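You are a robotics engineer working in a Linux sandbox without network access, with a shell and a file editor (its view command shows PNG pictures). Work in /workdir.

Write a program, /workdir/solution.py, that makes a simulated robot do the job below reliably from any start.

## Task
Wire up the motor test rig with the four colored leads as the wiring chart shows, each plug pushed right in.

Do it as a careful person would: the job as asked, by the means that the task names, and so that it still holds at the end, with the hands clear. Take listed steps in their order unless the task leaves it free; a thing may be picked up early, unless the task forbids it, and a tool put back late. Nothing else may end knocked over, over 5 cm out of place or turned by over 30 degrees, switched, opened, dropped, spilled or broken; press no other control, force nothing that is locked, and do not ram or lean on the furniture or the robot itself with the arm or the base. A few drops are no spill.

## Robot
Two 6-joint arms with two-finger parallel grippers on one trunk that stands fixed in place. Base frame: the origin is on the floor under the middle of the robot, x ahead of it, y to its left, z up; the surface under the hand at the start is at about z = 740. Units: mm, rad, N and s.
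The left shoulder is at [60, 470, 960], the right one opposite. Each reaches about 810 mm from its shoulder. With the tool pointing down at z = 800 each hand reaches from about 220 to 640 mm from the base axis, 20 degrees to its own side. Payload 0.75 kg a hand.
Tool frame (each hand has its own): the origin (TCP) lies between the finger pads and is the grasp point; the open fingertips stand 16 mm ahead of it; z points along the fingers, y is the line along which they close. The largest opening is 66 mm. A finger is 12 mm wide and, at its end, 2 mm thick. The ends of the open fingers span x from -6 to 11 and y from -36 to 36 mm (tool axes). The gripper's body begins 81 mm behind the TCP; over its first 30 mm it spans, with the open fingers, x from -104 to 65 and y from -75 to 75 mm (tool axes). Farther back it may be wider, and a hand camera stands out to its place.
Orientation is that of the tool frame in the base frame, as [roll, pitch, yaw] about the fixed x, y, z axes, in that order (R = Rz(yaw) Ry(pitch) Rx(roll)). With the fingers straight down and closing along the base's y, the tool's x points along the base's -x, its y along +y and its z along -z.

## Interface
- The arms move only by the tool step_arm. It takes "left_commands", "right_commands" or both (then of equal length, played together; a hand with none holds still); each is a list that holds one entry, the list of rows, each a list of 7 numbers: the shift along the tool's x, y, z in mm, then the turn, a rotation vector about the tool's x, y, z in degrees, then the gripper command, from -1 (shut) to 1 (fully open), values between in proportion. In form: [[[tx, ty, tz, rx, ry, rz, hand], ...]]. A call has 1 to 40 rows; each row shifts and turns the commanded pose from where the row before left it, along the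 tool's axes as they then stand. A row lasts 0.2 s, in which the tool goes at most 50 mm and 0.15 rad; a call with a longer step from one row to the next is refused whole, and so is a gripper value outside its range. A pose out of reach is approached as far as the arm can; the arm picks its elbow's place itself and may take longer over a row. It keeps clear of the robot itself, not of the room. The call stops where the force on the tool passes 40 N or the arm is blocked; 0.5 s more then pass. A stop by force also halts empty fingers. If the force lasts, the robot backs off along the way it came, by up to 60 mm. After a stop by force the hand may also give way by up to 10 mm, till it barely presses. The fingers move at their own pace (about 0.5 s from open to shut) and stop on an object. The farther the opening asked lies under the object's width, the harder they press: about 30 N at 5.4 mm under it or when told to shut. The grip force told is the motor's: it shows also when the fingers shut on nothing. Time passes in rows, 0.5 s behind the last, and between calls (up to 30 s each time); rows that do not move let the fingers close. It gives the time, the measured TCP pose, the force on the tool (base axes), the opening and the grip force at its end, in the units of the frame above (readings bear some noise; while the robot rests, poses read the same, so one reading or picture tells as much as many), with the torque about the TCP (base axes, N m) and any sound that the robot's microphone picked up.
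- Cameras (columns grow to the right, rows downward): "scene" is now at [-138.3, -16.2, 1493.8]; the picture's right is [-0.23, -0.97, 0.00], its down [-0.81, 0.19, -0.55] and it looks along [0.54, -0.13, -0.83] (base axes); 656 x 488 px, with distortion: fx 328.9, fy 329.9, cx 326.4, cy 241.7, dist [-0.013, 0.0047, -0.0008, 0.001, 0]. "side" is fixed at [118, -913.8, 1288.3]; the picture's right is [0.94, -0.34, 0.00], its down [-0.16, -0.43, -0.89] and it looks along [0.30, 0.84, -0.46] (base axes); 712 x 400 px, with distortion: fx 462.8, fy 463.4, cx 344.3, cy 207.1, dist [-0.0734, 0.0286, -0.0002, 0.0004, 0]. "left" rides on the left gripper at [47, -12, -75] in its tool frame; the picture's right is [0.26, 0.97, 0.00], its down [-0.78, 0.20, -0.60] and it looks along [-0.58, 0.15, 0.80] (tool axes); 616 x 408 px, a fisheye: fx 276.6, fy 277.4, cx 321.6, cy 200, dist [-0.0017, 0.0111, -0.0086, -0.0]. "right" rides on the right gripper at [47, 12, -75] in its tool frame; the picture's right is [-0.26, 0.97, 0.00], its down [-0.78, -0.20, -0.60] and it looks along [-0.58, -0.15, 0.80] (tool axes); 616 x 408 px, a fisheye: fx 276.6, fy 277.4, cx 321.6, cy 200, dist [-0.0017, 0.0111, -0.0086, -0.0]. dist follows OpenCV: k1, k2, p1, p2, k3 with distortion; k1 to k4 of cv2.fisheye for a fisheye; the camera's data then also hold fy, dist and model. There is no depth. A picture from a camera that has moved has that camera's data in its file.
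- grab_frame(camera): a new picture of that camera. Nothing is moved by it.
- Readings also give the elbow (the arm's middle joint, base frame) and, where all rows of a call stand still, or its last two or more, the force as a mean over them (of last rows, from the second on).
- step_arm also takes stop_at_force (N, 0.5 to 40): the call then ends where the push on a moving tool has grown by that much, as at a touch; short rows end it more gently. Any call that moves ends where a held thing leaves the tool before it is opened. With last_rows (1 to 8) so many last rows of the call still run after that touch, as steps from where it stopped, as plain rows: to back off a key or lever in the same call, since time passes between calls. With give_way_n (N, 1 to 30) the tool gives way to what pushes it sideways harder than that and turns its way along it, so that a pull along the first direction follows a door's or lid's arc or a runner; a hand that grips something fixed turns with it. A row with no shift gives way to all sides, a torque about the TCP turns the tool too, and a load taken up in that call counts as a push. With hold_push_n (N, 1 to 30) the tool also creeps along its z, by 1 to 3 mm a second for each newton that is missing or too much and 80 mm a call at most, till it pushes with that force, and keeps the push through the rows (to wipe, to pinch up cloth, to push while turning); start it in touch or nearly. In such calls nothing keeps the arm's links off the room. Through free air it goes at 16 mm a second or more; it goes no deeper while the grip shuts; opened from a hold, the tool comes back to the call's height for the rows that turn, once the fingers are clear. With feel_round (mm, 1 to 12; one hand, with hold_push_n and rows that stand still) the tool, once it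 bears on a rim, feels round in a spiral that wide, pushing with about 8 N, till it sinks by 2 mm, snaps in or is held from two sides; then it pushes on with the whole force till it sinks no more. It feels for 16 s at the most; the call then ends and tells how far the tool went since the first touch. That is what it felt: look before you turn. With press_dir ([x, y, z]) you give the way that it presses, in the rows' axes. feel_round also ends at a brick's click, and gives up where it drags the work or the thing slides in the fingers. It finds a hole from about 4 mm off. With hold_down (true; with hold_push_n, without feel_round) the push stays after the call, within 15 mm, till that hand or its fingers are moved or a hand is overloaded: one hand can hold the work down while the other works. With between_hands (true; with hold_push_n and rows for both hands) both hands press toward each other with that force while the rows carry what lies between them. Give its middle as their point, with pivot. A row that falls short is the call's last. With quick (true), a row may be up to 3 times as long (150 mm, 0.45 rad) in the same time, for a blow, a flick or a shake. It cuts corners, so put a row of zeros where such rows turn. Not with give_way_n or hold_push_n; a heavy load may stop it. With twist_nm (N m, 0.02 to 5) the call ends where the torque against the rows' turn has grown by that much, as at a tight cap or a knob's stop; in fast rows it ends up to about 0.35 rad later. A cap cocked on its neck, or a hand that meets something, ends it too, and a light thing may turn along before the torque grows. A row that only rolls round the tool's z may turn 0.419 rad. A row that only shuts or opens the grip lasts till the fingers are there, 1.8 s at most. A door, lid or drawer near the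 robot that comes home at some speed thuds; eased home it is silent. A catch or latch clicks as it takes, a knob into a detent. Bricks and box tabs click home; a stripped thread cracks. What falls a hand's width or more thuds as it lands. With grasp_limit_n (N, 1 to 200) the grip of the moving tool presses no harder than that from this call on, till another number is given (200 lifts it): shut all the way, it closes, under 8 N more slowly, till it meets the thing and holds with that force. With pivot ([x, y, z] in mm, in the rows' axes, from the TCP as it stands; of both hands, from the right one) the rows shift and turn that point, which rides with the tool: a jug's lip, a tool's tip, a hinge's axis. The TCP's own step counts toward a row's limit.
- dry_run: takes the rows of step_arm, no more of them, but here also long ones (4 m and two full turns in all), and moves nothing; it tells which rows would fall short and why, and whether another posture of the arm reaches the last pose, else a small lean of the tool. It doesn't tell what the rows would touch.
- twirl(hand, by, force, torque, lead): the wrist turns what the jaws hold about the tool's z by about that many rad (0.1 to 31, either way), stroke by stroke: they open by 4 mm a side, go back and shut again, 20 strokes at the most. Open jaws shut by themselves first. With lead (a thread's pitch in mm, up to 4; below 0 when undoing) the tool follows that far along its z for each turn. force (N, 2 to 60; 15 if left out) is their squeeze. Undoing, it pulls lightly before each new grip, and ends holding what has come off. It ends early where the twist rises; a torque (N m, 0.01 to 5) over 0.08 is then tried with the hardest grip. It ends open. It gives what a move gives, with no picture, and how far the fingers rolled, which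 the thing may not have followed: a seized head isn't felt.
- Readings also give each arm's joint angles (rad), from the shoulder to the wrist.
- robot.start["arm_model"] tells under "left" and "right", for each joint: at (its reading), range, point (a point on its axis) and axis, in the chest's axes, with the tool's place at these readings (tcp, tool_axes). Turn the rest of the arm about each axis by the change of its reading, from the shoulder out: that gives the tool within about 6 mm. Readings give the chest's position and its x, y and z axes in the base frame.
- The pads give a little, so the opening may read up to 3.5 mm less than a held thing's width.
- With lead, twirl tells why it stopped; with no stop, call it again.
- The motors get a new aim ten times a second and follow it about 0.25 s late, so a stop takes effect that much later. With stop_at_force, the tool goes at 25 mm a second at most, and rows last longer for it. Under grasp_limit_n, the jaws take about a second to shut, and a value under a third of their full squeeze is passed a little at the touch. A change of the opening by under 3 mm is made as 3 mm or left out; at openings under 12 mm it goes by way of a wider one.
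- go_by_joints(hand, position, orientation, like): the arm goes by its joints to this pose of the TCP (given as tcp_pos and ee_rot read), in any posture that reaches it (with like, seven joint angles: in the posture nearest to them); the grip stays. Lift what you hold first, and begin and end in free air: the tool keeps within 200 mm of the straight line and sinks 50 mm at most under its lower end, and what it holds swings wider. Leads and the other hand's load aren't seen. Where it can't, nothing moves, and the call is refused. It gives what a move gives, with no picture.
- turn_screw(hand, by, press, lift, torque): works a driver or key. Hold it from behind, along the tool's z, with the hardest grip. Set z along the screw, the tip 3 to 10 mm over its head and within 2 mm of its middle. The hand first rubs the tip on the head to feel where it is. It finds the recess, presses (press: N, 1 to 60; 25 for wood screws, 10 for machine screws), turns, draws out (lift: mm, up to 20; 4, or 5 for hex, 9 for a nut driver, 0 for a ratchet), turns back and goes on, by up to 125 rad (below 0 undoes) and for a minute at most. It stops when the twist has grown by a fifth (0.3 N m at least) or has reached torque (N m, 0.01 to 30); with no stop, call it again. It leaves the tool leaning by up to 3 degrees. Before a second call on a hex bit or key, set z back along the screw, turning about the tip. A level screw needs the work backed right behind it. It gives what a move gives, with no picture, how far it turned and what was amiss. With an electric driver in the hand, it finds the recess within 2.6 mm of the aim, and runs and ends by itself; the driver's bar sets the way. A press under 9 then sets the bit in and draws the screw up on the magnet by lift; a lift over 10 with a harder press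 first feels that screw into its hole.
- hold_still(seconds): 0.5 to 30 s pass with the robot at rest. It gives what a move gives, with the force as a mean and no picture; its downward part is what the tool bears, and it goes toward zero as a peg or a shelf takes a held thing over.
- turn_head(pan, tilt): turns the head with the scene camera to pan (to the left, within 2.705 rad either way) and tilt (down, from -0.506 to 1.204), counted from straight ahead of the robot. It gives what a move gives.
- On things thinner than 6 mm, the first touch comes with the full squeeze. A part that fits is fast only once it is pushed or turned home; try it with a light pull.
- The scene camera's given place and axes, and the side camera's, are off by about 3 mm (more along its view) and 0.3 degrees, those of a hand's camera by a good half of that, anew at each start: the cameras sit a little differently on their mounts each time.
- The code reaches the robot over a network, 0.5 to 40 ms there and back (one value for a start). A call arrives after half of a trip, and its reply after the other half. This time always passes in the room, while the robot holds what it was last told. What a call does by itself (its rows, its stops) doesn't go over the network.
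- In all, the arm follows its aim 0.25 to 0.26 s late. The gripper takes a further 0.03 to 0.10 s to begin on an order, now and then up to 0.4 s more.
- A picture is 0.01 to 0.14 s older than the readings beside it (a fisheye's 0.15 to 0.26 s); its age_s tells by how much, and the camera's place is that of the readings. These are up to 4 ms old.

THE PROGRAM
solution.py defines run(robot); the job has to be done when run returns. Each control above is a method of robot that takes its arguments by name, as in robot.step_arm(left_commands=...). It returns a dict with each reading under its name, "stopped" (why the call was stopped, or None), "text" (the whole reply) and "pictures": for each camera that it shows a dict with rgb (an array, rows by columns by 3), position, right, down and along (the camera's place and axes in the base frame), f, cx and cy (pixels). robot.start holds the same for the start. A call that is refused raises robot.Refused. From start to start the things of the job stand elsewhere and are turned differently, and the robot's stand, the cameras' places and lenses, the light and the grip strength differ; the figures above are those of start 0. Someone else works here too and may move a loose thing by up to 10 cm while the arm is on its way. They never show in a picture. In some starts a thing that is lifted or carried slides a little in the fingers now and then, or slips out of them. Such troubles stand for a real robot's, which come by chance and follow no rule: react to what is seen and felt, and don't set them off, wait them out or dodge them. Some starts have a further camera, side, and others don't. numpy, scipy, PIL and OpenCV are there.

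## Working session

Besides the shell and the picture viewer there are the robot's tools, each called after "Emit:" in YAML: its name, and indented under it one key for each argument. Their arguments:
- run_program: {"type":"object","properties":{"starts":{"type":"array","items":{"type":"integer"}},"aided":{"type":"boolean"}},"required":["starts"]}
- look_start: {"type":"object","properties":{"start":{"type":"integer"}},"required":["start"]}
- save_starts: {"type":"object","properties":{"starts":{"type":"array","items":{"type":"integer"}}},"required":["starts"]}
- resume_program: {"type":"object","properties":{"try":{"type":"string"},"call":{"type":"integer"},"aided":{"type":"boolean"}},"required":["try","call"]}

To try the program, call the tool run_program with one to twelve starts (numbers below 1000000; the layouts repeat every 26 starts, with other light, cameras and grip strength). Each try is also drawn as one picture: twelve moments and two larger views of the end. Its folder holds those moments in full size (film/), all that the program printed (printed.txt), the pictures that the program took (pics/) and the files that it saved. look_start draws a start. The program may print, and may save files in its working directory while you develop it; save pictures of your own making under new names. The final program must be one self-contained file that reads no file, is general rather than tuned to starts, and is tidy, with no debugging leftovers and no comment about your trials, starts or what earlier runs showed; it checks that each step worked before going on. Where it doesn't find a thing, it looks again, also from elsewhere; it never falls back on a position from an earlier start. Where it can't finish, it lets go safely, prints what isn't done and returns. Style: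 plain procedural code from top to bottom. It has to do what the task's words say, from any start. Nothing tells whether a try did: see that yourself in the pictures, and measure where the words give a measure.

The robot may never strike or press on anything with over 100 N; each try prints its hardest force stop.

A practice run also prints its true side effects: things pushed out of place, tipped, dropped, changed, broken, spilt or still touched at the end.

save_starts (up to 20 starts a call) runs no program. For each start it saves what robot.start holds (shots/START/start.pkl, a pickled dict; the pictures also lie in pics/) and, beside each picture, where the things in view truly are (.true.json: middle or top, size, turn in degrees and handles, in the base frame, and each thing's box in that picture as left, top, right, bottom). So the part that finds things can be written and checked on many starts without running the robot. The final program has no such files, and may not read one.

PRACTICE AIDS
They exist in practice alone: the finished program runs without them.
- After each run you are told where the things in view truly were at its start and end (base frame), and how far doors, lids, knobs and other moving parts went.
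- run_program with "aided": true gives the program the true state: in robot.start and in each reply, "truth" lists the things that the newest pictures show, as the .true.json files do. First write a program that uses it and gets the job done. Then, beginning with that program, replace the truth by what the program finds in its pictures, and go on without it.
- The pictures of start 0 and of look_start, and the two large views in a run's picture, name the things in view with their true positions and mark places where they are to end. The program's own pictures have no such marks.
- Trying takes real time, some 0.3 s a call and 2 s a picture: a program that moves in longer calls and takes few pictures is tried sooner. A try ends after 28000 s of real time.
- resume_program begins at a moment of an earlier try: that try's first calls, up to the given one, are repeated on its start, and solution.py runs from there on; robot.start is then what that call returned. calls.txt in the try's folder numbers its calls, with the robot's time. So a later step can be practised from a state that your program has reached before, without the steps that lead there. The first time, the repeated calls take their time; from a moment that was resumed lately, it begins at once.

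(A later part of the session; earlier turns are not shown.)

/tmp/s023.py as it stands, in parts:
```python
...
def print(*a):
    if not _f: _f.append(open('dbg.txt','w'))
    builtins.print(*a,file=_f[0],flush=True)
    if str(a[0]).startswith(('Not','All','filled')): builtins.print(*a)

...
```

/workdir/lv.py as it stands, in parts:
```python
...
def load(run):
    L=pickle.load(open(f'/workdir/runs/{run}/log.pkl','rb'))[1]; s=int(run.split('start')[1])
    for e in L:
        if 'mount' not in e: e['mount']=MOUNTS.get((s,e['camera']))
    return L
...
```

```bash
cd /workdir; cat > slide2.py <<'EOF'
"per push episode of exp/push.py: python slide2.py RUN"
import re,glob,sys,numpy as np
for f in sorted(glob.glob(f'runs/{sys.argv[1]}*/dbg.txt')):
    for ep in open(f).read().split('\n== ')[1:]:
        s=f[14:-8].rjust(2); name=ep.split('\n')[0]
        if '   kind' not in ep: print(s,name,'--',[w for w in('no line-up','missed','strained','off aim') if w in ep]); continue
        a,b=ep.split('   kind')[1].split('   pull')
        def rows(t): return [(int(m[1]),float(m[2].split()[0]),float(m[4].split()[0]),int(m[5]),int(m[6]),np.array(m[7].split(),float),int(m[8])) for m in re.finditer(r'push (-?\d+) \[(.*?)\] \[(.*?)\] T \[(.*?)\] y(-?\d+) p(-?\d+) box\[(.*?)\](-?\d+)',t)]
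        r,q=rows(a),rows(b)
        if not r: print(s,name,'V'+a[1],'SNAP' if 'snap' in a else '', 'no truth', 'stuck' in b); continue
        print(s,name.ljust(9),'V'+a[1],'SNAP' if 'snap' in a else '    ','slide %2.0f %+2d'%(np.linalg.norm(r[-1][5]-r[0][5]),r[-1][6]-r[0][6]),' '.join('%d:%.0f/%.0f'%(x[0],x[2],x[1]) for x in r[-5:]),'y%d p%d'%r[-1][3:5],'|',' '.join('%.0f'%x[2] for x in q),'back %.0f'%np.linalg.norm(q[-1][5]-r[-1][5]) if q else '','STUCK' if 'stuck' in b else '')
EOF
python slide2.py 037 | awk '{k=$0; sub(/[0-9]+ --/,"--",k); if(k!=p) print; p=k}' | cut -c1-150
```

```text
 0 OUT A 46  V2 SNAP slide  2 +2 7:13/12 9:14/12 11:14/13 13:16/17 13:18/20 y-1 p0 | 18 17 17 16 16 10 4 back 0 
 0 OUT A 120 V0 SNAP slide  3 +2 9:13/14 11:13/15 13:14/16 13:14/17 13:16/20 y0 p0 | 16 16 14 10 2 back 0 
 0 OUT A 193 V1      slide  8 +4 9:11/14 11:12/15 13:13/15 15:13/21 15:16/27 y0 p0 | 16 16 15 11 7 back 0 
 0 M2 262    V2 SNAP slide  0 +0 9:11/14 11:12/15 11:13/16 13:14/16 15:17/20 y-1 p1 | 17 16 16 16 14 10 5 back 0 
 0 M2 335    V0 SNAP slide  0 +0 7:12/15 9:13/16 9:13/16 11:14/17 13:17/21 y1 p0 | 17 17 16 16 16 15 15 14 back 0 STUCK
 1 OUT A 46  V2 SNAP slide  3 +2 7:13/14 9:14/15 11:13/16 11:15/17 11:16/21 y-1 p0 | 16 15 13 9 1 back 0 
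 1 OUT A 119 V0      slide  6 +3 9:12/13 11:14/16 11:14/18 11:14/19 13:14/22 y-2 p0 | 13 11 10 4 back 0 
 1 OUT A 183 V1 SNAP slide  6 +3 11:12/15 11:14/16 11:14/16 13:15/21 13:18/25 y1 p0 | 18 17 16 15 9 back 0 
 1 M2 266    V2 SNAP slide  1 +0 7:12/14 9:13/15 9:14/16 11:14/16 13:17/20 y1 p0 | 17 16 16 15 11 4 back 0 
 1 M2 337    V0      slide  4 +4 9:12/16 11:13/17 13:12/19 13:13/19 15:14/22 y-2 p-1 | 11 5 back 0 
 1 M2 402    V1      slide  1 +1 9:10/13 9:12/15 9:13/16 11:14/17 13:16/20 y0 p0 | 16 16 15 11 5 back 0 
 1 IN- 464 -- ['missed', 'off aim']
 1 IN- 487 -- ['missed']
 1 IN- 529   V1      slide  7 +1 9:11/15 9:11/16 11:12/16 13:13/17 15:12/22 y-2 p-1 | 13 12 12 12 12 12 11 11 back 2 STUCK
12 OUT A 43  V1 SNAP slide  3 +2 7:13/12 9:13/12 11:14/13 13:14/16 13:18/20 y1 p0 | 17 17 16 15 12 9 back 0 
12 OUT A 116 V2      slide  9 +2 7:13/13 9:14/13 11:14/13 13:14/18 13:14/22 y-2 p-1 | 13 12 11 11 7 back 1 
12 OUT A 187 V0 SNAP slide  4 +1 7:13/14 7:14/14 9:13/17 9:15/19 9:17/22 y0 p0 | 17 17 17 16 16 16 15 15 back 1 STUCK
15 OUT A 46  V2 SNAP slide  0 +0 7:12/9 7:13/10 7:13/10 9:14/11 11:18/15 y1 p1 | 18 18 18 16 14 8 back 0 
15 OUT A 113 V0 SNAP slide  1 +1 7:12/11 7:13/12 9:14/13 11:14/14 11:18/18 y0 p0 | 18 17 15 11 -13 back 0 
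15 OUT A 178 V1 SNAP slide  1 +0 7:13/13 7:14/14 9:14/14 11:18/19 y1 p0 | 18 17 17 17 16 15 15 10 back 0 
15 M2 246 -- ['missed']
15 M2 266    V0 SNAP slide  1 +1 9:13/14 11:13/15 13:13/15 15:14/16 17:17/21 y0 p0 | 17 16 14 9 back 0 
15 M2 344    V1 SNAP slide  0 +0 9:12/15 11:12/15 13:13/16 15:15/18 15:18/21 y1 p-1 | 17 17 16 15 8 back 0 
15 IN- 417 -- ['no line-up', 'strained']
15 IN- 429 -- ['missed']
15 OUT A 504 V2 SNAP slide  1 +1 9:13/14 11:14/16 11:14/16 13:16/19 13:18/21 y0 p-1 | 18 18 18 17 17 17 16 15 back 0 STUCK
19 OUT A 42  V1 SNAP slide  1 +1 7:12/10 7:13/11 9:13/12 11:18/16 y1 p1 | 16 16 16 16 16 16 14 15 back 0 STUCK
21 OUT A 47 -- ['no line-up']
21 OUT A 76  V2      slide 11 +6 13:1/13 13:1/14 13:0/16 13:-0/19 13:0/24 y-8 p22 | -6 -16 back 0 
21 OUT A 134 -- ['no line-up']
21 M2 161    V1      slide  4 +3 9:10/15 11:11/17 11:10/18 13:11/18 15:12/21 y2 p-1 | 9 -1 back 0 
21 M2 231    V2      slide  3 +2 11:8/14 11:12/17 11:12/18 11:13/19 13:14/21 y-1 p-1 | 9 0 back 0 
21 M2 291 -- ['missed']
21 IN- 335 -- ['no line-up', 'strained']
21 OUT A 359 V1      slide  6 +4 11:10/13 11:11/15 11:12/16 13:12/19 13:12/22 y0 p-2 | 10 4 -6 back 0 
21 OUT A 424 -- ['no line-up', 'strained']
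21 M2 445 -- ['no line-up', 'strained']
21 IN- 476 -- ['no line-up', 'strained']
21 OUT A 508 -- ['no line-up', 'strained']
21 OUT A 529 -- ['missed', 'off aim']
21 M2 550 -- ['no line-up', 'strained']
21 IN- 574 -- ['no line-up', 'strained']
21 OUT A 599 -- ['no line-up', 'strained']
21 OUT A 607 V2      slide  8 +3 9:12/17 11:12/19 11:13/21 11:12/22 13:12/24 y-2 p-1 | 12 10 8 7 back 3 
21 OUT A 674 -- ['no line-up', 'strained']
21 M2 685 -- ['no line-up', 'strained']
21 IN- 708 -- ['no line-up', 'strained']
21 OUT A 732 -- ['missed']
23 OUT A 46 -- ['missed', 'off aim']
23 OUT A 68  V1 SNAP slide  0 +0 7:12/14 7:13/15 9:13/15 11:17/19 y1 p0 | 16 16 16 15 15 15 14 14 back 0 STUCK
 3 OUT A 51 -- ['missed', 'off aim']
 3 OUT A 75  V2      slide 17 -2 11:12/13 13:13/13 15:13/14 17:13/18 17:13/29 y-1 p0 | 11 10 7 3 back 0 
 3 OUT A 152 V0      slide 12 -3 13:7/10 13:10/12 13:12/16 13:12/17 13:12/21 y1 p-2 | 10 8 -9 back 0 
 3 IN- 230 -- ['no line-up', 'strained']
 3 IN- 240   V2      slide 12 -2 7:11/20 7:12/22 7:12/24 7:12/27 7:11/27 y2 p-1 | 11 back 7 STUCK
 4 OUT A 46  V1 SNAP slide  2 +2 9:14/14 11:13/15 13:13/16 13:15/19 13:18/22 y0 p-1 | 18 17 16 16 14 10 4 back 0 
 4 OUT A 122 V2 SNAP slide  0 +0 7:13/14 7:13/14 9:14/15 11:14/16 13:18/19 y0 p0 | 18 18 17 17 17 16 16 15 back 0 STUCK
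 6 OUT A 45  V1 SNAP slide  2 +2 7:12/15 9:13/16 9:14/17 11:14/18 11:17/22 y0 p0 | 17 16 15 14 9 back 0 
 6 OUT A 114 V2      slide  6 +3 9:6/7 11:5/8 13:10/13 13:13/17 13:12/22 y-2 p0 | 11 10 7 -11 back 0 
 6 OUT A 175 V0      slide  4 +2 7:6/9 9:11/14 9:12/17 9:12/17 11:13/21 y-1 p-1 | 12 10 -7 back 0 
 6 M2 232 -- ['missed']
 6 IN- 355 -- ['missed', 'off aim']
 6 IN- 397 -- ['missed']
 6 OUT A 438 -- ['missed']
 6 M2 560 -- ['no line-up', 'strained']
 6 IN- 582 -- ['no line-up', 'strained']
 6 OUT A 606 -- ['no line-up', 'strained']
 6 M2 637 -- ['no line-up', 'strained']
 6 IN- 660 -- ['no line-up', 'strained']
 6 OUT A 683 -- ['missed']
 6 OUT A 723 -- ['no line-up', 'strained']
 6 OUT A 734 -- ['missed']
 7 OUT A 44  V1 SNAP slide  1 +0 7:11/12 7:12/12 9:12/13 11:13/14 13:17/17 y1 p0 | 16 16 15 14 9 back 0 
 7 OUT A 110 -- ['missed', 'off aim']
 7 OUT A 131 V0 SNAP slide  1 +1 7:13/13 9:13/14 11:14/14 13:14/15 15:18/20 y0 p0 | 17 17 16 14 8 back 0 
 7 M2 201 -- ['missed', 'off aim']
 7 M2 222    V2 SNAP slide  1 +0 11:11/14 13:13/15 13:13/16 15:16/19 15:18/21 y1 p0 | 18 17 15 7 back 0 
 7 M2 294    V0 SNAP slide  1 +1 9:11/16 11:13/17 11:13/18 13:14/18 15:19/23 y2 p0 | 17 17 15 7 back 0 
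 7 IN- 364   V1 SNAP slide  1 +0 9:13/15 11:13/16 13:14/16 15:15/17 17:18/22 y-1 p-1 | 17 17 17 16 16 15 15 14 back 0 STUCK
 9 OUT A 47  V2 SNAP slide  0 +0 7:12/10 9:13/11 11:13/12 13:15/14 13:17/16 y-1 p-1 | 17 16 15 10 -5 back 0 
 9 OUT A 115 V0 SNAP slide  0 +0 7:11/9 7:12/11 7:12/11 9:13/12 11:17/16 y0 p0 | 17 16 16 15 14 9 back 1 
 9 OUT A 178 V1 SNAP slide  1 +0 7:12/13 9:13/13 11:13/14 13:14/14 15:17/19 y-1 p-1 | 17 16 16 15 13 8 back 0 
 9 IN- 251   V2      slide  6 -4 11:12/13 11:13/14 11:13/15 13:13/16 15:14/21 y1 p0 | 13 10 3 back 0 
 9 IN- 331   V0      slide  7 -4 9:12/14 11:12/15 11:13/16 13:13/20 13:13/22 y3 p-1 | 12 11 10 4 back 2 
 9 IN- 404   V1      slide  7 -4 11:13/16 11:14/17 11:14/17 13:14/21 13:15/24 y1 p0 | 15 14 15 12 10 8 back 0 
 9 + 480 -- ['no line-up', 'strained']
 9 OUT A 503 -- ['missed', 'off aim']
 9 OUT A 525 V0      slide  8 -2 13:12/13 15:13/15 15:13/15 17:14/18 17:14/22 y1 p-2 | 11 4 back 0 
 9 OUT A 601 V1 SNAP slide  4 +0 13:14/12 15:14/14 15:14/16 15:15/17 15:17/19 y2 p-1 | 16 16 15 11 -5 back 0 
 9 IN- 681 -- ['missed']
```

```bash
cd /workdir && cat > nd.py <<'EOF'
"nudges: python nd.py RUN S i0 i1"
import pickle,sys,numpy as np
np.set_printoptions(precision=1,suppress=True,linewidth=200)
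N=pickle.load(open(f'runs/{sys.argv[1]}_start{sys.argv[2]}/nudges.pkl','rb'))
r=lambda a:' '.join('%4d'%x for x in np.round(a*1e3))
for i in range(int(sys.argv[3]),int(sys.argv[4])):
    n=N[i]; print(i,n[0][0],'FC'[1-n[1]],'way',r(n[2]),'| short',r(n[3]),'| err',n[4],'| lead',r(n[5].mean(0)))
EOF
for s in 23 3; do sed -e 's/  */ /g' runs/037_start$s/dbg.txt | grep -A14 -m1 '^== OUT' | cut -c1-150; python nd.py 037 $s 8 22; done; sed -e 's/  */ /g' runs/037_start21/dbg.txt | grep -A26 -m1 '^== OUT' | cut -c1-150
```

```text
== OUT A 46
 box OUT A [ 2.5 5.4 -0.5] [ 1.1 -1.5 -1.3] 0.88
 socket moved [ 0.2 -2.6 -1.9] 1.0 tip [-30.4 -0.4 32. ] 0.79 3.0 at [-66. 16.2 2.8]
 socket moved [-0.6 0.3 1.8] 0.82 tip [-30.4 -0.4 32. ] 0.89 0.1 at [-21.5 3.2 -0.9]
 socket moved [0.2 0.5 0.3] 0.84 tip [-30.4 -0.4 32. ] 0.92 0.3 at [-8. -0.3 -0.1]
 off aim [-1.7 1.9 1.3]
missed
== OUT A 68
 box OUT A [ 2.9 5. -0.6] [ 1.2 -1.8 -1.2] 0.9
 socket moved [-0.5 -2.7 -1. ] 0.97 tip [-30.5 -0.4 32.2] 0.84 0.1 at [-69.1 15.9 1.5]
 socket moved [-0.4 0.7 1. ] 0.82 tip [-30.5 -0.4 32.2] 0.92 0.2 at [-22.1 2.2 -0.3]
 socket moved [0.1 0.3 0.1] 0.81 tip [-30.5 -0.4 32.2] 0.92 0.4 at [-8.8 0.5 0. ]
 in [0. 0.3] [-3.9 -0.3 0.3] 2.5:-1 4.3:-1 4.5:-1 5.9:-6 [ 5.9 0.3 -0.7] T [ 4. 0. -0.5] y0 p1 box[587 50]0
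 push 5 [ 7.4 -0.1 -0.5] [-9.9 -6.2 0.7] T [ 6. -0.5 0. ] y1 p2 box[587 50]0
 push 7 [11.7 -0.2 0.5] [-8.6 -5.5 -1.4] T [10. -0.5 0.5] y1 p1 box[587 50]0
8 r F way    1  -15    3    5   14   -8 | short    0    0    1   -7    0    0 | err [-0.6  0.7 -0. ] | lead   -1    4   -4   -3    3   -2
9 r F way    0    6    1   -9   -5    4 | short    1    0    0   -4   -4    6 | err [-0.5 -0.8 -0.2] | lead   -1    4   -4   -5    1    2
10 r F way    1    6   -1   -6   -8   10 | short    0   -3    2   -4   -7    8 | err [-0.7 -1.1 -1.2] | lead   -1    2   -4   -8   -3    7
11 r F way    0   -3    2   -4   -7    8 | short    1    0    0    3    3   -6 | err [0.8 0.4 0.2] | lead   -1    2   -4   -6   -1    3
12 r C way    0  -96   -3   38   85  -64 | short   -1    0    8    6    3   -7 | err [2.2 2.6 2.5] | lead   -1    2   -4   -6   -1    3
13 r F way   -4   19   -3    9  -10  -14 | short    1   -1    9    0   -6    4 | err [1.8 0.8 1.9] | lead    0    1    2   -6   -5    6
14 r F way   -9    7   -9   14   -3  -19 | short    0   -3    3    8   -1   -7 | err [ 1.1 -0.  -0.4] | lead    0    0    3   -1   -6    1
15 r F way  -89   32  -81  175   22 -243 | short    1    5   -9    4    4   -1 | err [-0.1 -1.5  0.6] | lead    0    3   -2    2   -3    0
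16 r F way   -8   16  -32   18   11  -23 | short    0    1   -1   -2    0    5 | err [-0.4  0.2  0.5] | lead    0    4   -3    0   -4    3
17 r F way  -13    3   -8    1    0  -13 | short   -1   -3    4    0    0  -10 | err [-0.1  0.7 -0.9] | lead    0    2   -1    0   -4   -3
18 r F way  -10    8  -20   14    8  -32 | short   -1    0   -3    7    3   -3 | err [-0.1 -0.1 -0.4] | lead   -1    2   -2    4   -2   -4
19 r F way   -2    7  -15    3   10   -4 | short    1   -2    5   -8   -3    4 | err [ 0.   0.6 -0.2] | lead   -1    0    1   -1   -3   -2
20 r F way   -1    0    1   -6   -1    1 | short    0   -1    3    1    3   -4 | err [0.7 1.  0.7] | lead   -1    0    1    0   -1   -4
21 r F way   -1    0    0    2    4   -6 | short   -1    0    5   -5  -13    4 | err [-0.7 -0.3  0.8] | lead   -1    0    1   -4   -9   -2
== OUT A 51
 box OUT A [ 4.3 -18.7 5.5] [ 0.4 -4.7 -1.3] 0.89
 socket moved [-12.1 -8.8 1.8] 0.97 tip [-31.8 0.7 35.7] 0.73 7.3 at [-55.6 -6.9 -6.3]
 socket moved [-0.9 0.3 -1.9] 0.93 tip [-31.8 0.4 28.8] 0.85 13.8 at [-24.7 0.1 6.9]
 socket moved [1.9 5.7 1.3] 0.89 tip [-31.8 0.4 28.8] 0.81 0.3 at [-9.7 -6.2 -1.6]
 off aim [-4.1 1. -1.9]
missed
== OUT A 75
 box OUT A [ 1.8 -18.8 6.9] [-1. -2.5 -2.2] 0.83
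 socket moved [-6.8 -5.9 0.4] 1.0 tip [-31.4 0.3 19.7] 0.67 13.7 at [-67.7 -5.5 5.1]
 socket moved [-0.4 1.7 6.4] 0.36 tip [-31.6 0.1 26.1] 0.78 8.6 at [-21.8 -5.1 -5.7]
 socket moved [2.1 2.3 0.2] 0.99 tip [-31.9 -0. 26.9] 0.81 1.1 at [-69.8 -18.9 0.4]
 socket moved [-0.5 3.6 -2.1] 0.87 tip [-31.9 -0. 26.9] 0.86 0.7 at [-21.4 -6. 2.4]
 socket moved [-0.4 0.9 -0.8] 0.77 tip [-31.9 -0. 26.9] 0.82 0.7 at [-7.1 -0.9 0.9]
 in [0. 0.3] [-4. -0.4 0.7] 2.1:-13 3.8:-14 5.6:-14 6.0:-17 6.4:-20 [ 6.4 0.6 -1.2] T [ 3.4 1.1 -0.6] y1 p-5 box[563 3]1
8 l C way    2    2    2    7  -10   -6 | short    2   -1    1    2   -5   -3 | err [-1.1  0.4 -0.7] | lead    0    5   -6    4    3   -1
9 l C way    2    4    0    5   -9   -7 | short    2    4    0    5   -8   -9 | err [-1.1  0.3  1.7] | lead    0    5   -6    4    3   -1
10 l F way    4  -13   -2   -6    7    8 | short   -1   -4   18    5  -12  -12 | err [ 2.6 -2.3  2.7] | lead   -1    2    4    7   -4   -9
11 l F way   -1    2   18    9  -17  -17 | short   -1   -5    5    2   -4   -1 | err [ 0.2  0.4 -1.8] | lead   -1   -1    7    8   -7   -9
12 l F way   -1    0    4    5   -8   -5 | short   -1   -1    0    4    4   -3 | err [-0.2 -0.5 -0.6] | lead   -1   -1    6   11   -4  -11
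13 l C way    0  -98   -3  -52   88   73 | short    2    6   -3  -12    3    6 | err [ 0.7 -0.7  3.2] | lead   -1   -1    6   11   -4  -11
14 l F way   11    1   17   -2  -21   11 | short    6   -8    8   -5   -6    7 | err [-1.9 -2.  -2. ] | lead    2   -6   11    8   -8   -6
15 l F way   16   -1   -8  -19   -4   31 | short    1   -2    5    6   -4   -6 | err [-0.4 -0.8 -0.2] | lead    3   -6   15   12  -10  -10
16 l F way   10   28  -15  231   -1 -186 | short    0   -3    1   18    2  -17 | err [-1.6  0.1 -2.9] | lead    3   -8   15   16  -10  -16
17 l F way   10    4  -17    3    1    7 | short   -1    2   -8   -6    1    3 | err [ 0.1  2.2 -1.3] | lead    2   -7   10   12  -10  -14
18 l F way   84    9 -107 -496   30  499 | short    0    5  -13  -25   13   22 | err [1.3 1.3 0.4] | lead    2   -4    3    3   -2   -5
19 l F way    9   15  -36  -38   21   44 | short    0   -1    0    2    3    3 | err [-0.  -0.4 -0.7] | lead    2   -5    3    4    0   -3
20 l F way   12  -13   17   -6   -4   21 | short    2    3    9   -1   -7    4 | err [ 0.5 -2.1  4.6] | lead    3   -3    8    3   -4    0
21 l F way    3    5    5   -3   -6    8 | short   -4    3  -10    9    4  -10 | err [-0.3  2.4 -1.8] | lead    1   -1    2    9   -2   -6
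== OUT A 47
 box OUT A [-3.5 -0.5 4.4] [-1.5 -3.4 0. ] 0.95
 socket moved [-2.8 9. 2.9] 0.88 tip [-30.9 -0.1 30.2] 0.84 1.5 at [-66.8 4.7 -4.2]
 socket moved [-2.4 -1.3 -1. ] 0.8 tip [-32.8 -0.8 39.7] 0.78 16.6 at [-13. 4.4 -5.8]
 socket moved [-2.7 3.5 0.4] 0.49 tip [-32.9 -0.9 42. ] 0.73 4.9 at [-4.5 -1.3 -0.6]
 socket moved [-6.9 -5. 0.1] 0.34 tip [-32.9 -0.9 42. ] 0.73 1.1 at [-21.3 0.8 0.1]
 socket moved [4.3 6.7 2.5] 0.87 tip [-32.5 -0.9 41.4] 0.75 0.7 at [-73.8 7.8 -1.9]
 socket moved [-4. -1.7 -1.5] 0.81 tip [-32.5 -0.9 41.4] 0.81 0.4 at [-18.4 5.7 1. ]
 socket moved [-0.1 1.5 -0.5] 0.26 tip [-32.5 -0.9 41.4] 0.75 1.0 at [-7.5 -0.6 0.9]
no line-up
== OUT A 76
 box OUT A [-3.5 -0.6 4.6] [-1.5 -3.6 -0. ] 0.97
 socket moved [-3.4 9.1 2.8] 0.91 tip [-30.9 -0.3 30.8] 0.85 0.6 at [-65.8 4.4 -3.8]
 socket moved [-1.6 -1.1 -0.8] 0.8 tip [-32.7 -0.9 39.5] 0.78 15.3 at [-15.4 4.2 -6.4]
 socket moved [0. 2.9 0.2] 0.78 tip [-32.8 -0.9 42.3] 0.67 6.2 at [-4.6 -1.5 -2.6]
 in [0. 0.3] [-4.8 0.6 0.4] 0.3:-9 2.7:-9 5.3:-9 6.8:-10 8.8:-10 9.9:-11 [ 9.9 -1.4 0.5] T [-0.3 -2.1 9.8] y-2 p19 box[621 -59]3
 kind 2 OUT A right
 push 7 [10.4 -1.8 0.5] [-10. -3.2 -2.6] T [-0.5 -2.1 10.3] y-2 p20 box[621 -59]3
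 yaw -0.04 -0.27 [ 0.1 -0.4 -0.5]
 push 9 [10.3 -1.8 0.5] [-8.1 -0.1 -4.3] T [-0.5 -2.1 10.3] y-2 p20 box[621 -59]3
 yaw -0.27 0.0 [-0.3 0. 0.2]
 push 11 [10.7 -2.2 0.8] [-11.7 -0.9 -2.6] T [-0.5 -2.6 10.3] y-1 p20 box[621 -59]3
 yaw 0.0 0.27 [-1.1 -0.2 -0.3]
 push 13 [12.8 -4.4 0.8] [-11.6 -0.1 -4.1] T [ 0.9 -2.6 10.3] y-2 p20 box[622 -60]4
 yaw 0.27 0.36 [-1.2 -0.3 -0.6]
 push 13 [14. -5.6 0.5] [-15.2 -2.3 -2. ] T [ 0.7 -2.6 11.8] y-2 p21 box[623 -61]4
 yaw 0.36 0.23 [ 0. -0.6 -0.4]
```

```bash
cd /workdir && sed -n 30,60p lv.py; cat pick.py; python lv.py 037_start21 | head -12; python lv.py 037_start3 | head -18
```

```text
if __name__=='__main__':
    L=load(sys.argv[1])
    if len(sys.argv)==2: print(' '.join(f"{i}:{e['tag'][0]}" for i,e in enumerate(L))); sys.exit()
    mode=sys.argv[3] if len(sys.argv)>3 else 'f'; ims=[]
    for i in eval('list(np.r_['+sys.argv[2]+'])'):
        e=L[i]; v,o=redo(e); x=305 if e['camera']=='left' else 325
        if mode[0]=='f': im=draw(v,1,None,mode[-1]!='n')
        elif mode[0]=='s': im=draw(v,2,(130,190,530,400),mode[-1]!='n')
        elif mode[0]=='m': im=draw(v,2,(200,20,440,260),mode[-1]!='n')
        else: im=draw(v,3,(x-50,70,x+50,240),mode[-1]!='n')
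        sh=' %.2f %.2f'%(o[0][1],o[1][2]) if e['tag'][0] in('socket','home') else ' %.2f'%o[-1] if e['tag'][0] in('held','box','check') else ''
        cv2.putText(im,f"{i} {e['tag'][0]}"+sh,(3,14),0,.5,(255,255,0),1); ims.append(im)
    mont(ims,'/workdir/v/a.png',min(len(ims),dict(f=3,m=4,z=6,s=2)[mode[0]]))
from lv import *
from aim import true_error
ims=[]; mode=sys.argv[1]
for a in sys.argv[3:]:
    s,i=a.split('/'); e=load(f'{sys.argv[2]}_start{s}')[int(i)]
    v,o=redo(e); print(a,e['tag'][:3] if e['tag'][0]!='box' else e['tag'][:2], true_error(e) if e['tag'][0]=='socket' else '')
    im=draw(v,2,(200,60,440,330),mode[-1]!='n') if mode[0]=='m' else draw(v,1,None,mode[-1]!='n'); cv2.putText(im,a,(3,14),0,.5,(255,255,0),1); ims.append(im)
mont(ims,'/workdir/v/a.png',4 if mode[0]=='m' else 3)
0:survey 1:survey 2:hover 3:near 4:near 5:box 6:socket 7:socket 8:socket 9:socket 10:socket 11:socket 12:socket 13:box 14:socket 15:socket 16:socket 17:box 18:socket 19:socket 20:socket 21:socket 22:socket 23:socket 24:socket 25:box 26:socket 27:socket 28:socket 29:socket 30:socket 31:box 32:socket 33:socket 34:socket 35:box 36:socket 37:socket 38:socket 39:box 40:box 41:box 42:box 43:socket 44:socket 45:socket 46:box 47:socket 48:box 49:socket 50:box 51:socket 52:box 53:socket 54:box 55:socket 56:box 57:socket 58:box 59:socket 60:box 61:socket 62:box 63:socket 64:box 65:socket 66:box 67:socket 68:socket 69:socket 70:box 71:box 72:box 73:box 74:box 75:box 76:box 77:box 78:socket 79:socket 80:socket 81:box 82:socket 83:box 84:box 85:box 86:box 87:box 88:box 89:box 90:socket 91:socket 92:socket
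0:survey 1:survey 2:hover 3:near 4:near 5:box 6:socket 7:socket 8:socket 9:box 10:socket 11:socket 12:socket 13:socket 14:socket 15:box 16:socket 17:socket 18:socket 19:box 20:socket 21:box 22:socket 23:socket 24:socket
```

```bash
cd /workdir && python pick.py m 037 21/6 21/7 21/8 21/15 3/6 3/7 3/10 3/11 | cut -c1-150
```

```text
21/6 ('socket', 'blue', ('controller', 'OUT A')) (array([-66.4,   6.4,  -4.9]), -2.0, 4)
21/7 ('socket', 'blue', ('controller', 'OUT A')) (array([-21.3,   6. ,   3.1]), -2.0, 4)
21/8 ('socket', 'blue', ('controller', 'OUT A')) (array([-14.8,  -3.4,   7.8]), -2.0, 15)
21/15 ('socket', 'blue', ('controller', 'OUT A')) (array([-23.4,   5.1,   1.6]), -2.0, 5)
3/6 ('socket', 'blue', ('controller', 'OUT A')) (array([-60. ,  -7.8,  -0.8]), 1.0, 8)
3/7 ('socket', 'blue', ('controller', 'OUT A')) (array([-25.6,  -2.9,   6.8]), 0.0, 15)
3/10 ('socket', 'blue', ('controller', 'OUT A')) (array([-64.7,  -8.2,  -0.5]), 0.0, 1)
3/11 ('socket', 'blue', ('controller', 'OUT A')) (array([-27.7, -11.9,  -0.8]), -2.0, -15)
```

View /workdir/v/a.png

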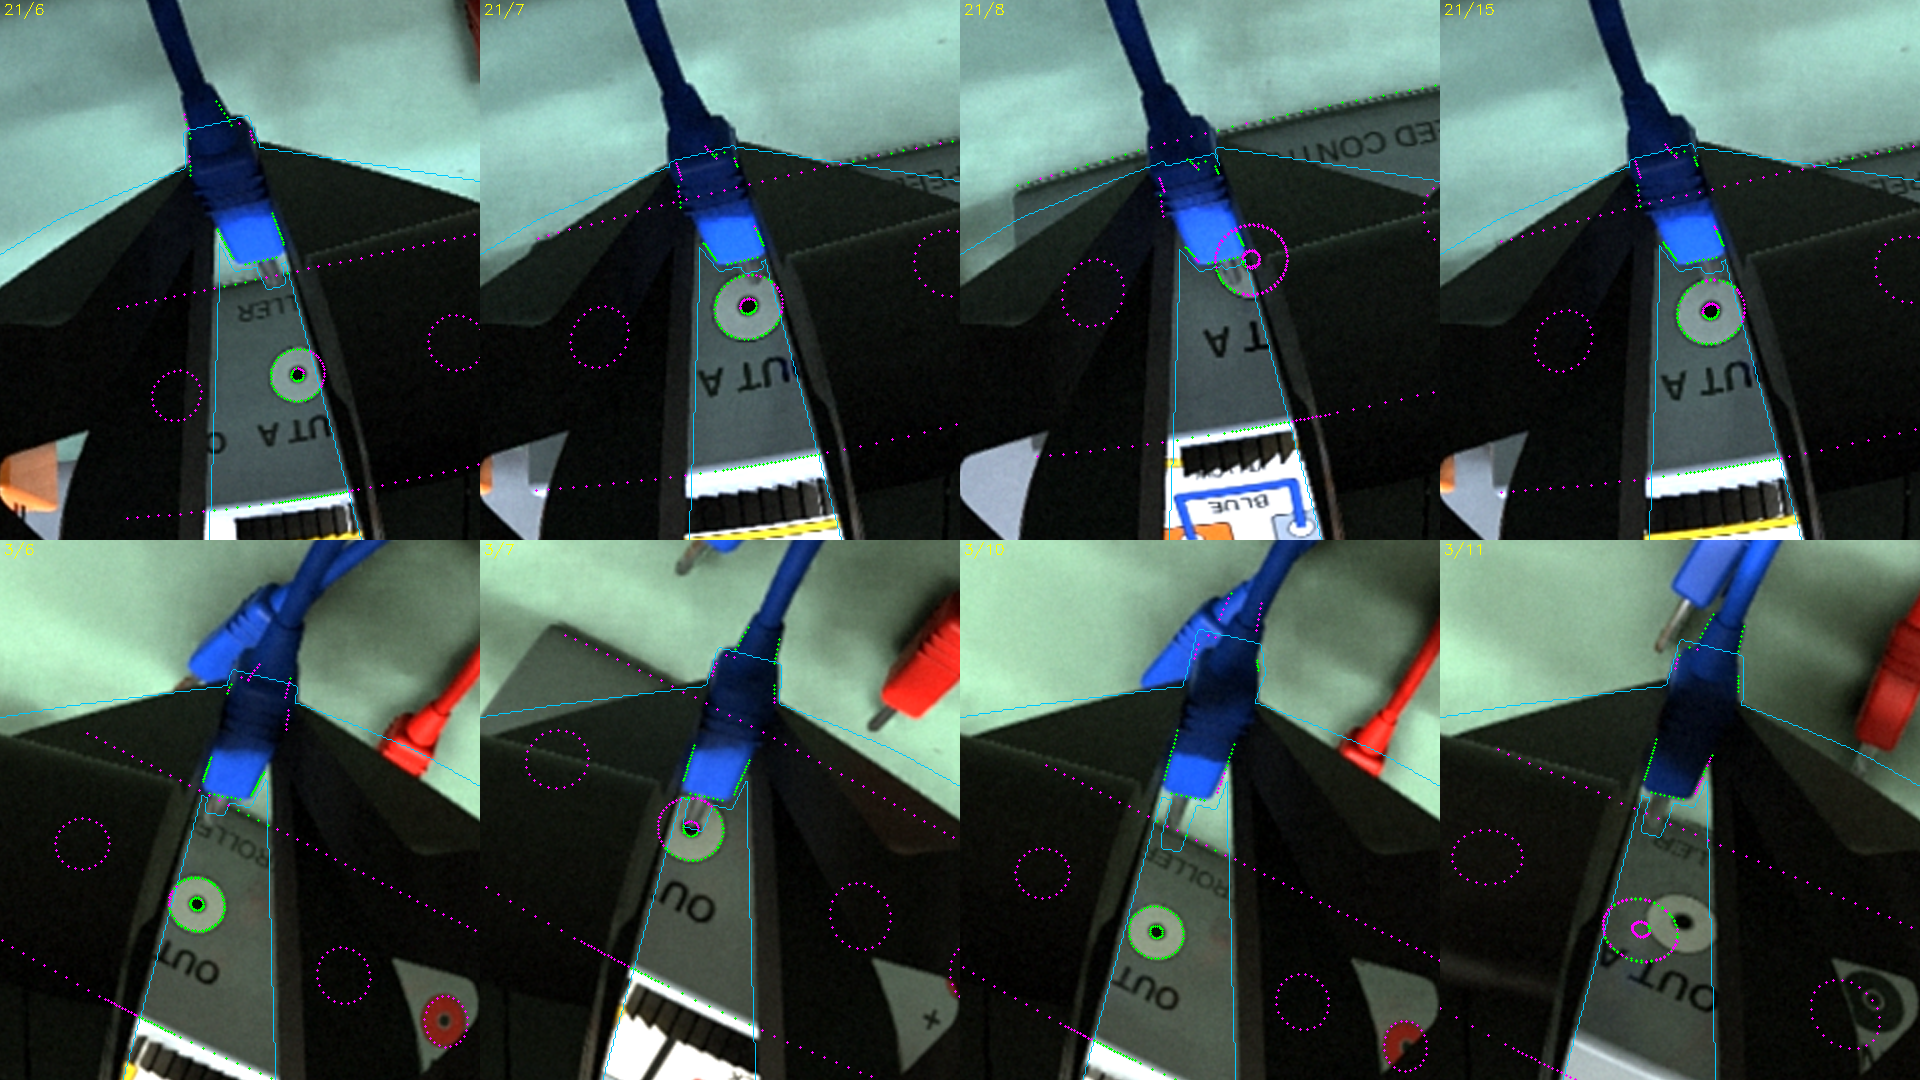

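```bash
cd /workdir && cat aim.py | head -40; cat heldstat.py
```

```text
"aim accuracy against truth: python aim.py RUN.."
from lv import *
NAMES={'supply':'bench supply','controller':'speed controller','motor':'motor stand'}
def true_error(e):
    t=e['tag']; T=e['reply'].get('truth',[]); tcp=np.array(e['reply'][e['camera']+'_tcp_pos'])
    P=[x for x in T if x['name']==t[1]+' plug' and np.linalg.norm(x['centre']-tcp)<40]; B=[x for x in T if x['name']==NAMES[t[2][0]]]
    if not P or not B: return None
    P,B=P[0],B[0]; Q=rot_z(np.radians(B['yaw']+90))
    hole=np.array([*B['centre'][:2],740.])-(59.5 if t[2][0]=='supply' else 65)*Q[:,0]+Q@socket_offset(t[2])
    tip=P['centre']+rot_z(np.radians(P['yaw']+90))@rot_y(np.radians(90-P['tilt']))@[30,0,0]
    return (tip-hole)@Q, P['yaw']-B['yaw'], P['tilt']-90
def looks(runs):
    for r in runs:
        for f in sorted(glob.glob(f'runs/{r}*/log.pkl')):
            L=load(f[5:-8]); n=0
            for i,e in enumerate(L):
                n=n+1 if e['tag'][0]=='socket' else 0
                if n: yield f[5:-8],i,n,e
if __name__=='__main__':
    N=int(sys.argv[1])
    for f,i,n,e in looks(sys.argv[2:]):
        if n!=N: continue
        te=true_error(e); t=e['tag']; v=view_of(e)
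        if te is None: continue
        tcp,T=v['tool']; h,s1,_=plug_in_hand(v,t[1],t[5]); p,Q,s2=socket_from_hand(v,t[2],t[3],t[4],(tcp+T@h[0],T@h[1]),t[6])
        tip=tcp+T@(h[0]+h[1]@PIN_TIP); o=np.degrees(rotvec(Q.T@T@h[1]))
        print(f[4:],i,t[1][:3],t[2][1],'est-true',(tip-p)@Q-te[0],'yaw %.1f pitch %.1f'%(o[2]-te[1],-o[1]-te[2]),'%.2f %.2f'%(s1,s2),'chg',h[0]-t[5][0],'%.0f'%-np.degrees(rotvec(t[5][1].T@h[1]))[1])
from lv import *
from aim import true_error
import re
for f in sorted(glob.glob(f'runs/{sys.argv[1]}*/log.pkl')):
    L=load(f[5:-8]); D=open(f[:-7]+'dbg.txt').read().split('\n')
    G=[(D[i-1],l) for i,l in enumerate(D) if l.startswith('   grip') and any(x.startswith('   socket') for x in D[i:i+5])]
    k=0
    for i,e in enumerate(L):
        t=e['tag']
        if t[0]=='socket' and L[i-1]['tag'][0]=='box':
            h=plug_in_hand(view_of(e),t[1],t[5])[0]
            g=G[k] if k<len(G) else ('',''); k+=1
            print(f[14:-8],i,t[1][:3],'heel prior',(HEEL-t[5][0])@t[5][1],'seen',(HEEL-h[0])@h[1],'dpitch %.0f'%-np.degrees(rotvec(t[5][1].T@h[1]))[1],re.sub(' +',' ',g[0][8:]),'|',re.sub(' +',' ',re.findall(r'\[.*?\]',g[1])[1]) if g[1] else '')
```

```bash
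cd /workdir; ls; wc -l src/*.py
```

```text
__pycache__
aim.py
aim2.pkl
aim2.py
all0.py
build.py
bx.py
cam0.py
cm.py
cross0.py
crowd.py
dbg.py
e1.py
e2.py
ed.py
exp
fails.py
frfit.py
gate.py
gp.py
h_backup.py
heldstat.py
hold_study.py
ins.py
kin0.py
lib0.py
lv.py
mont.py
mot.py
mounts.pkl
mp.py
nd.py
pick.py
pics
plan_test.py
runs
sh.py
shots
slide.py
slide2.py
solution.py
src
src_028
src_030
src_031
src_032
src_035
src_036pre
start0
strained.py
sv.py
trap.py
v
vis.py
  170 src/a_base.py
  234 src/b_arm.py
  467 src/c_see.py
  906 src/d_job.py
 1777 total
```

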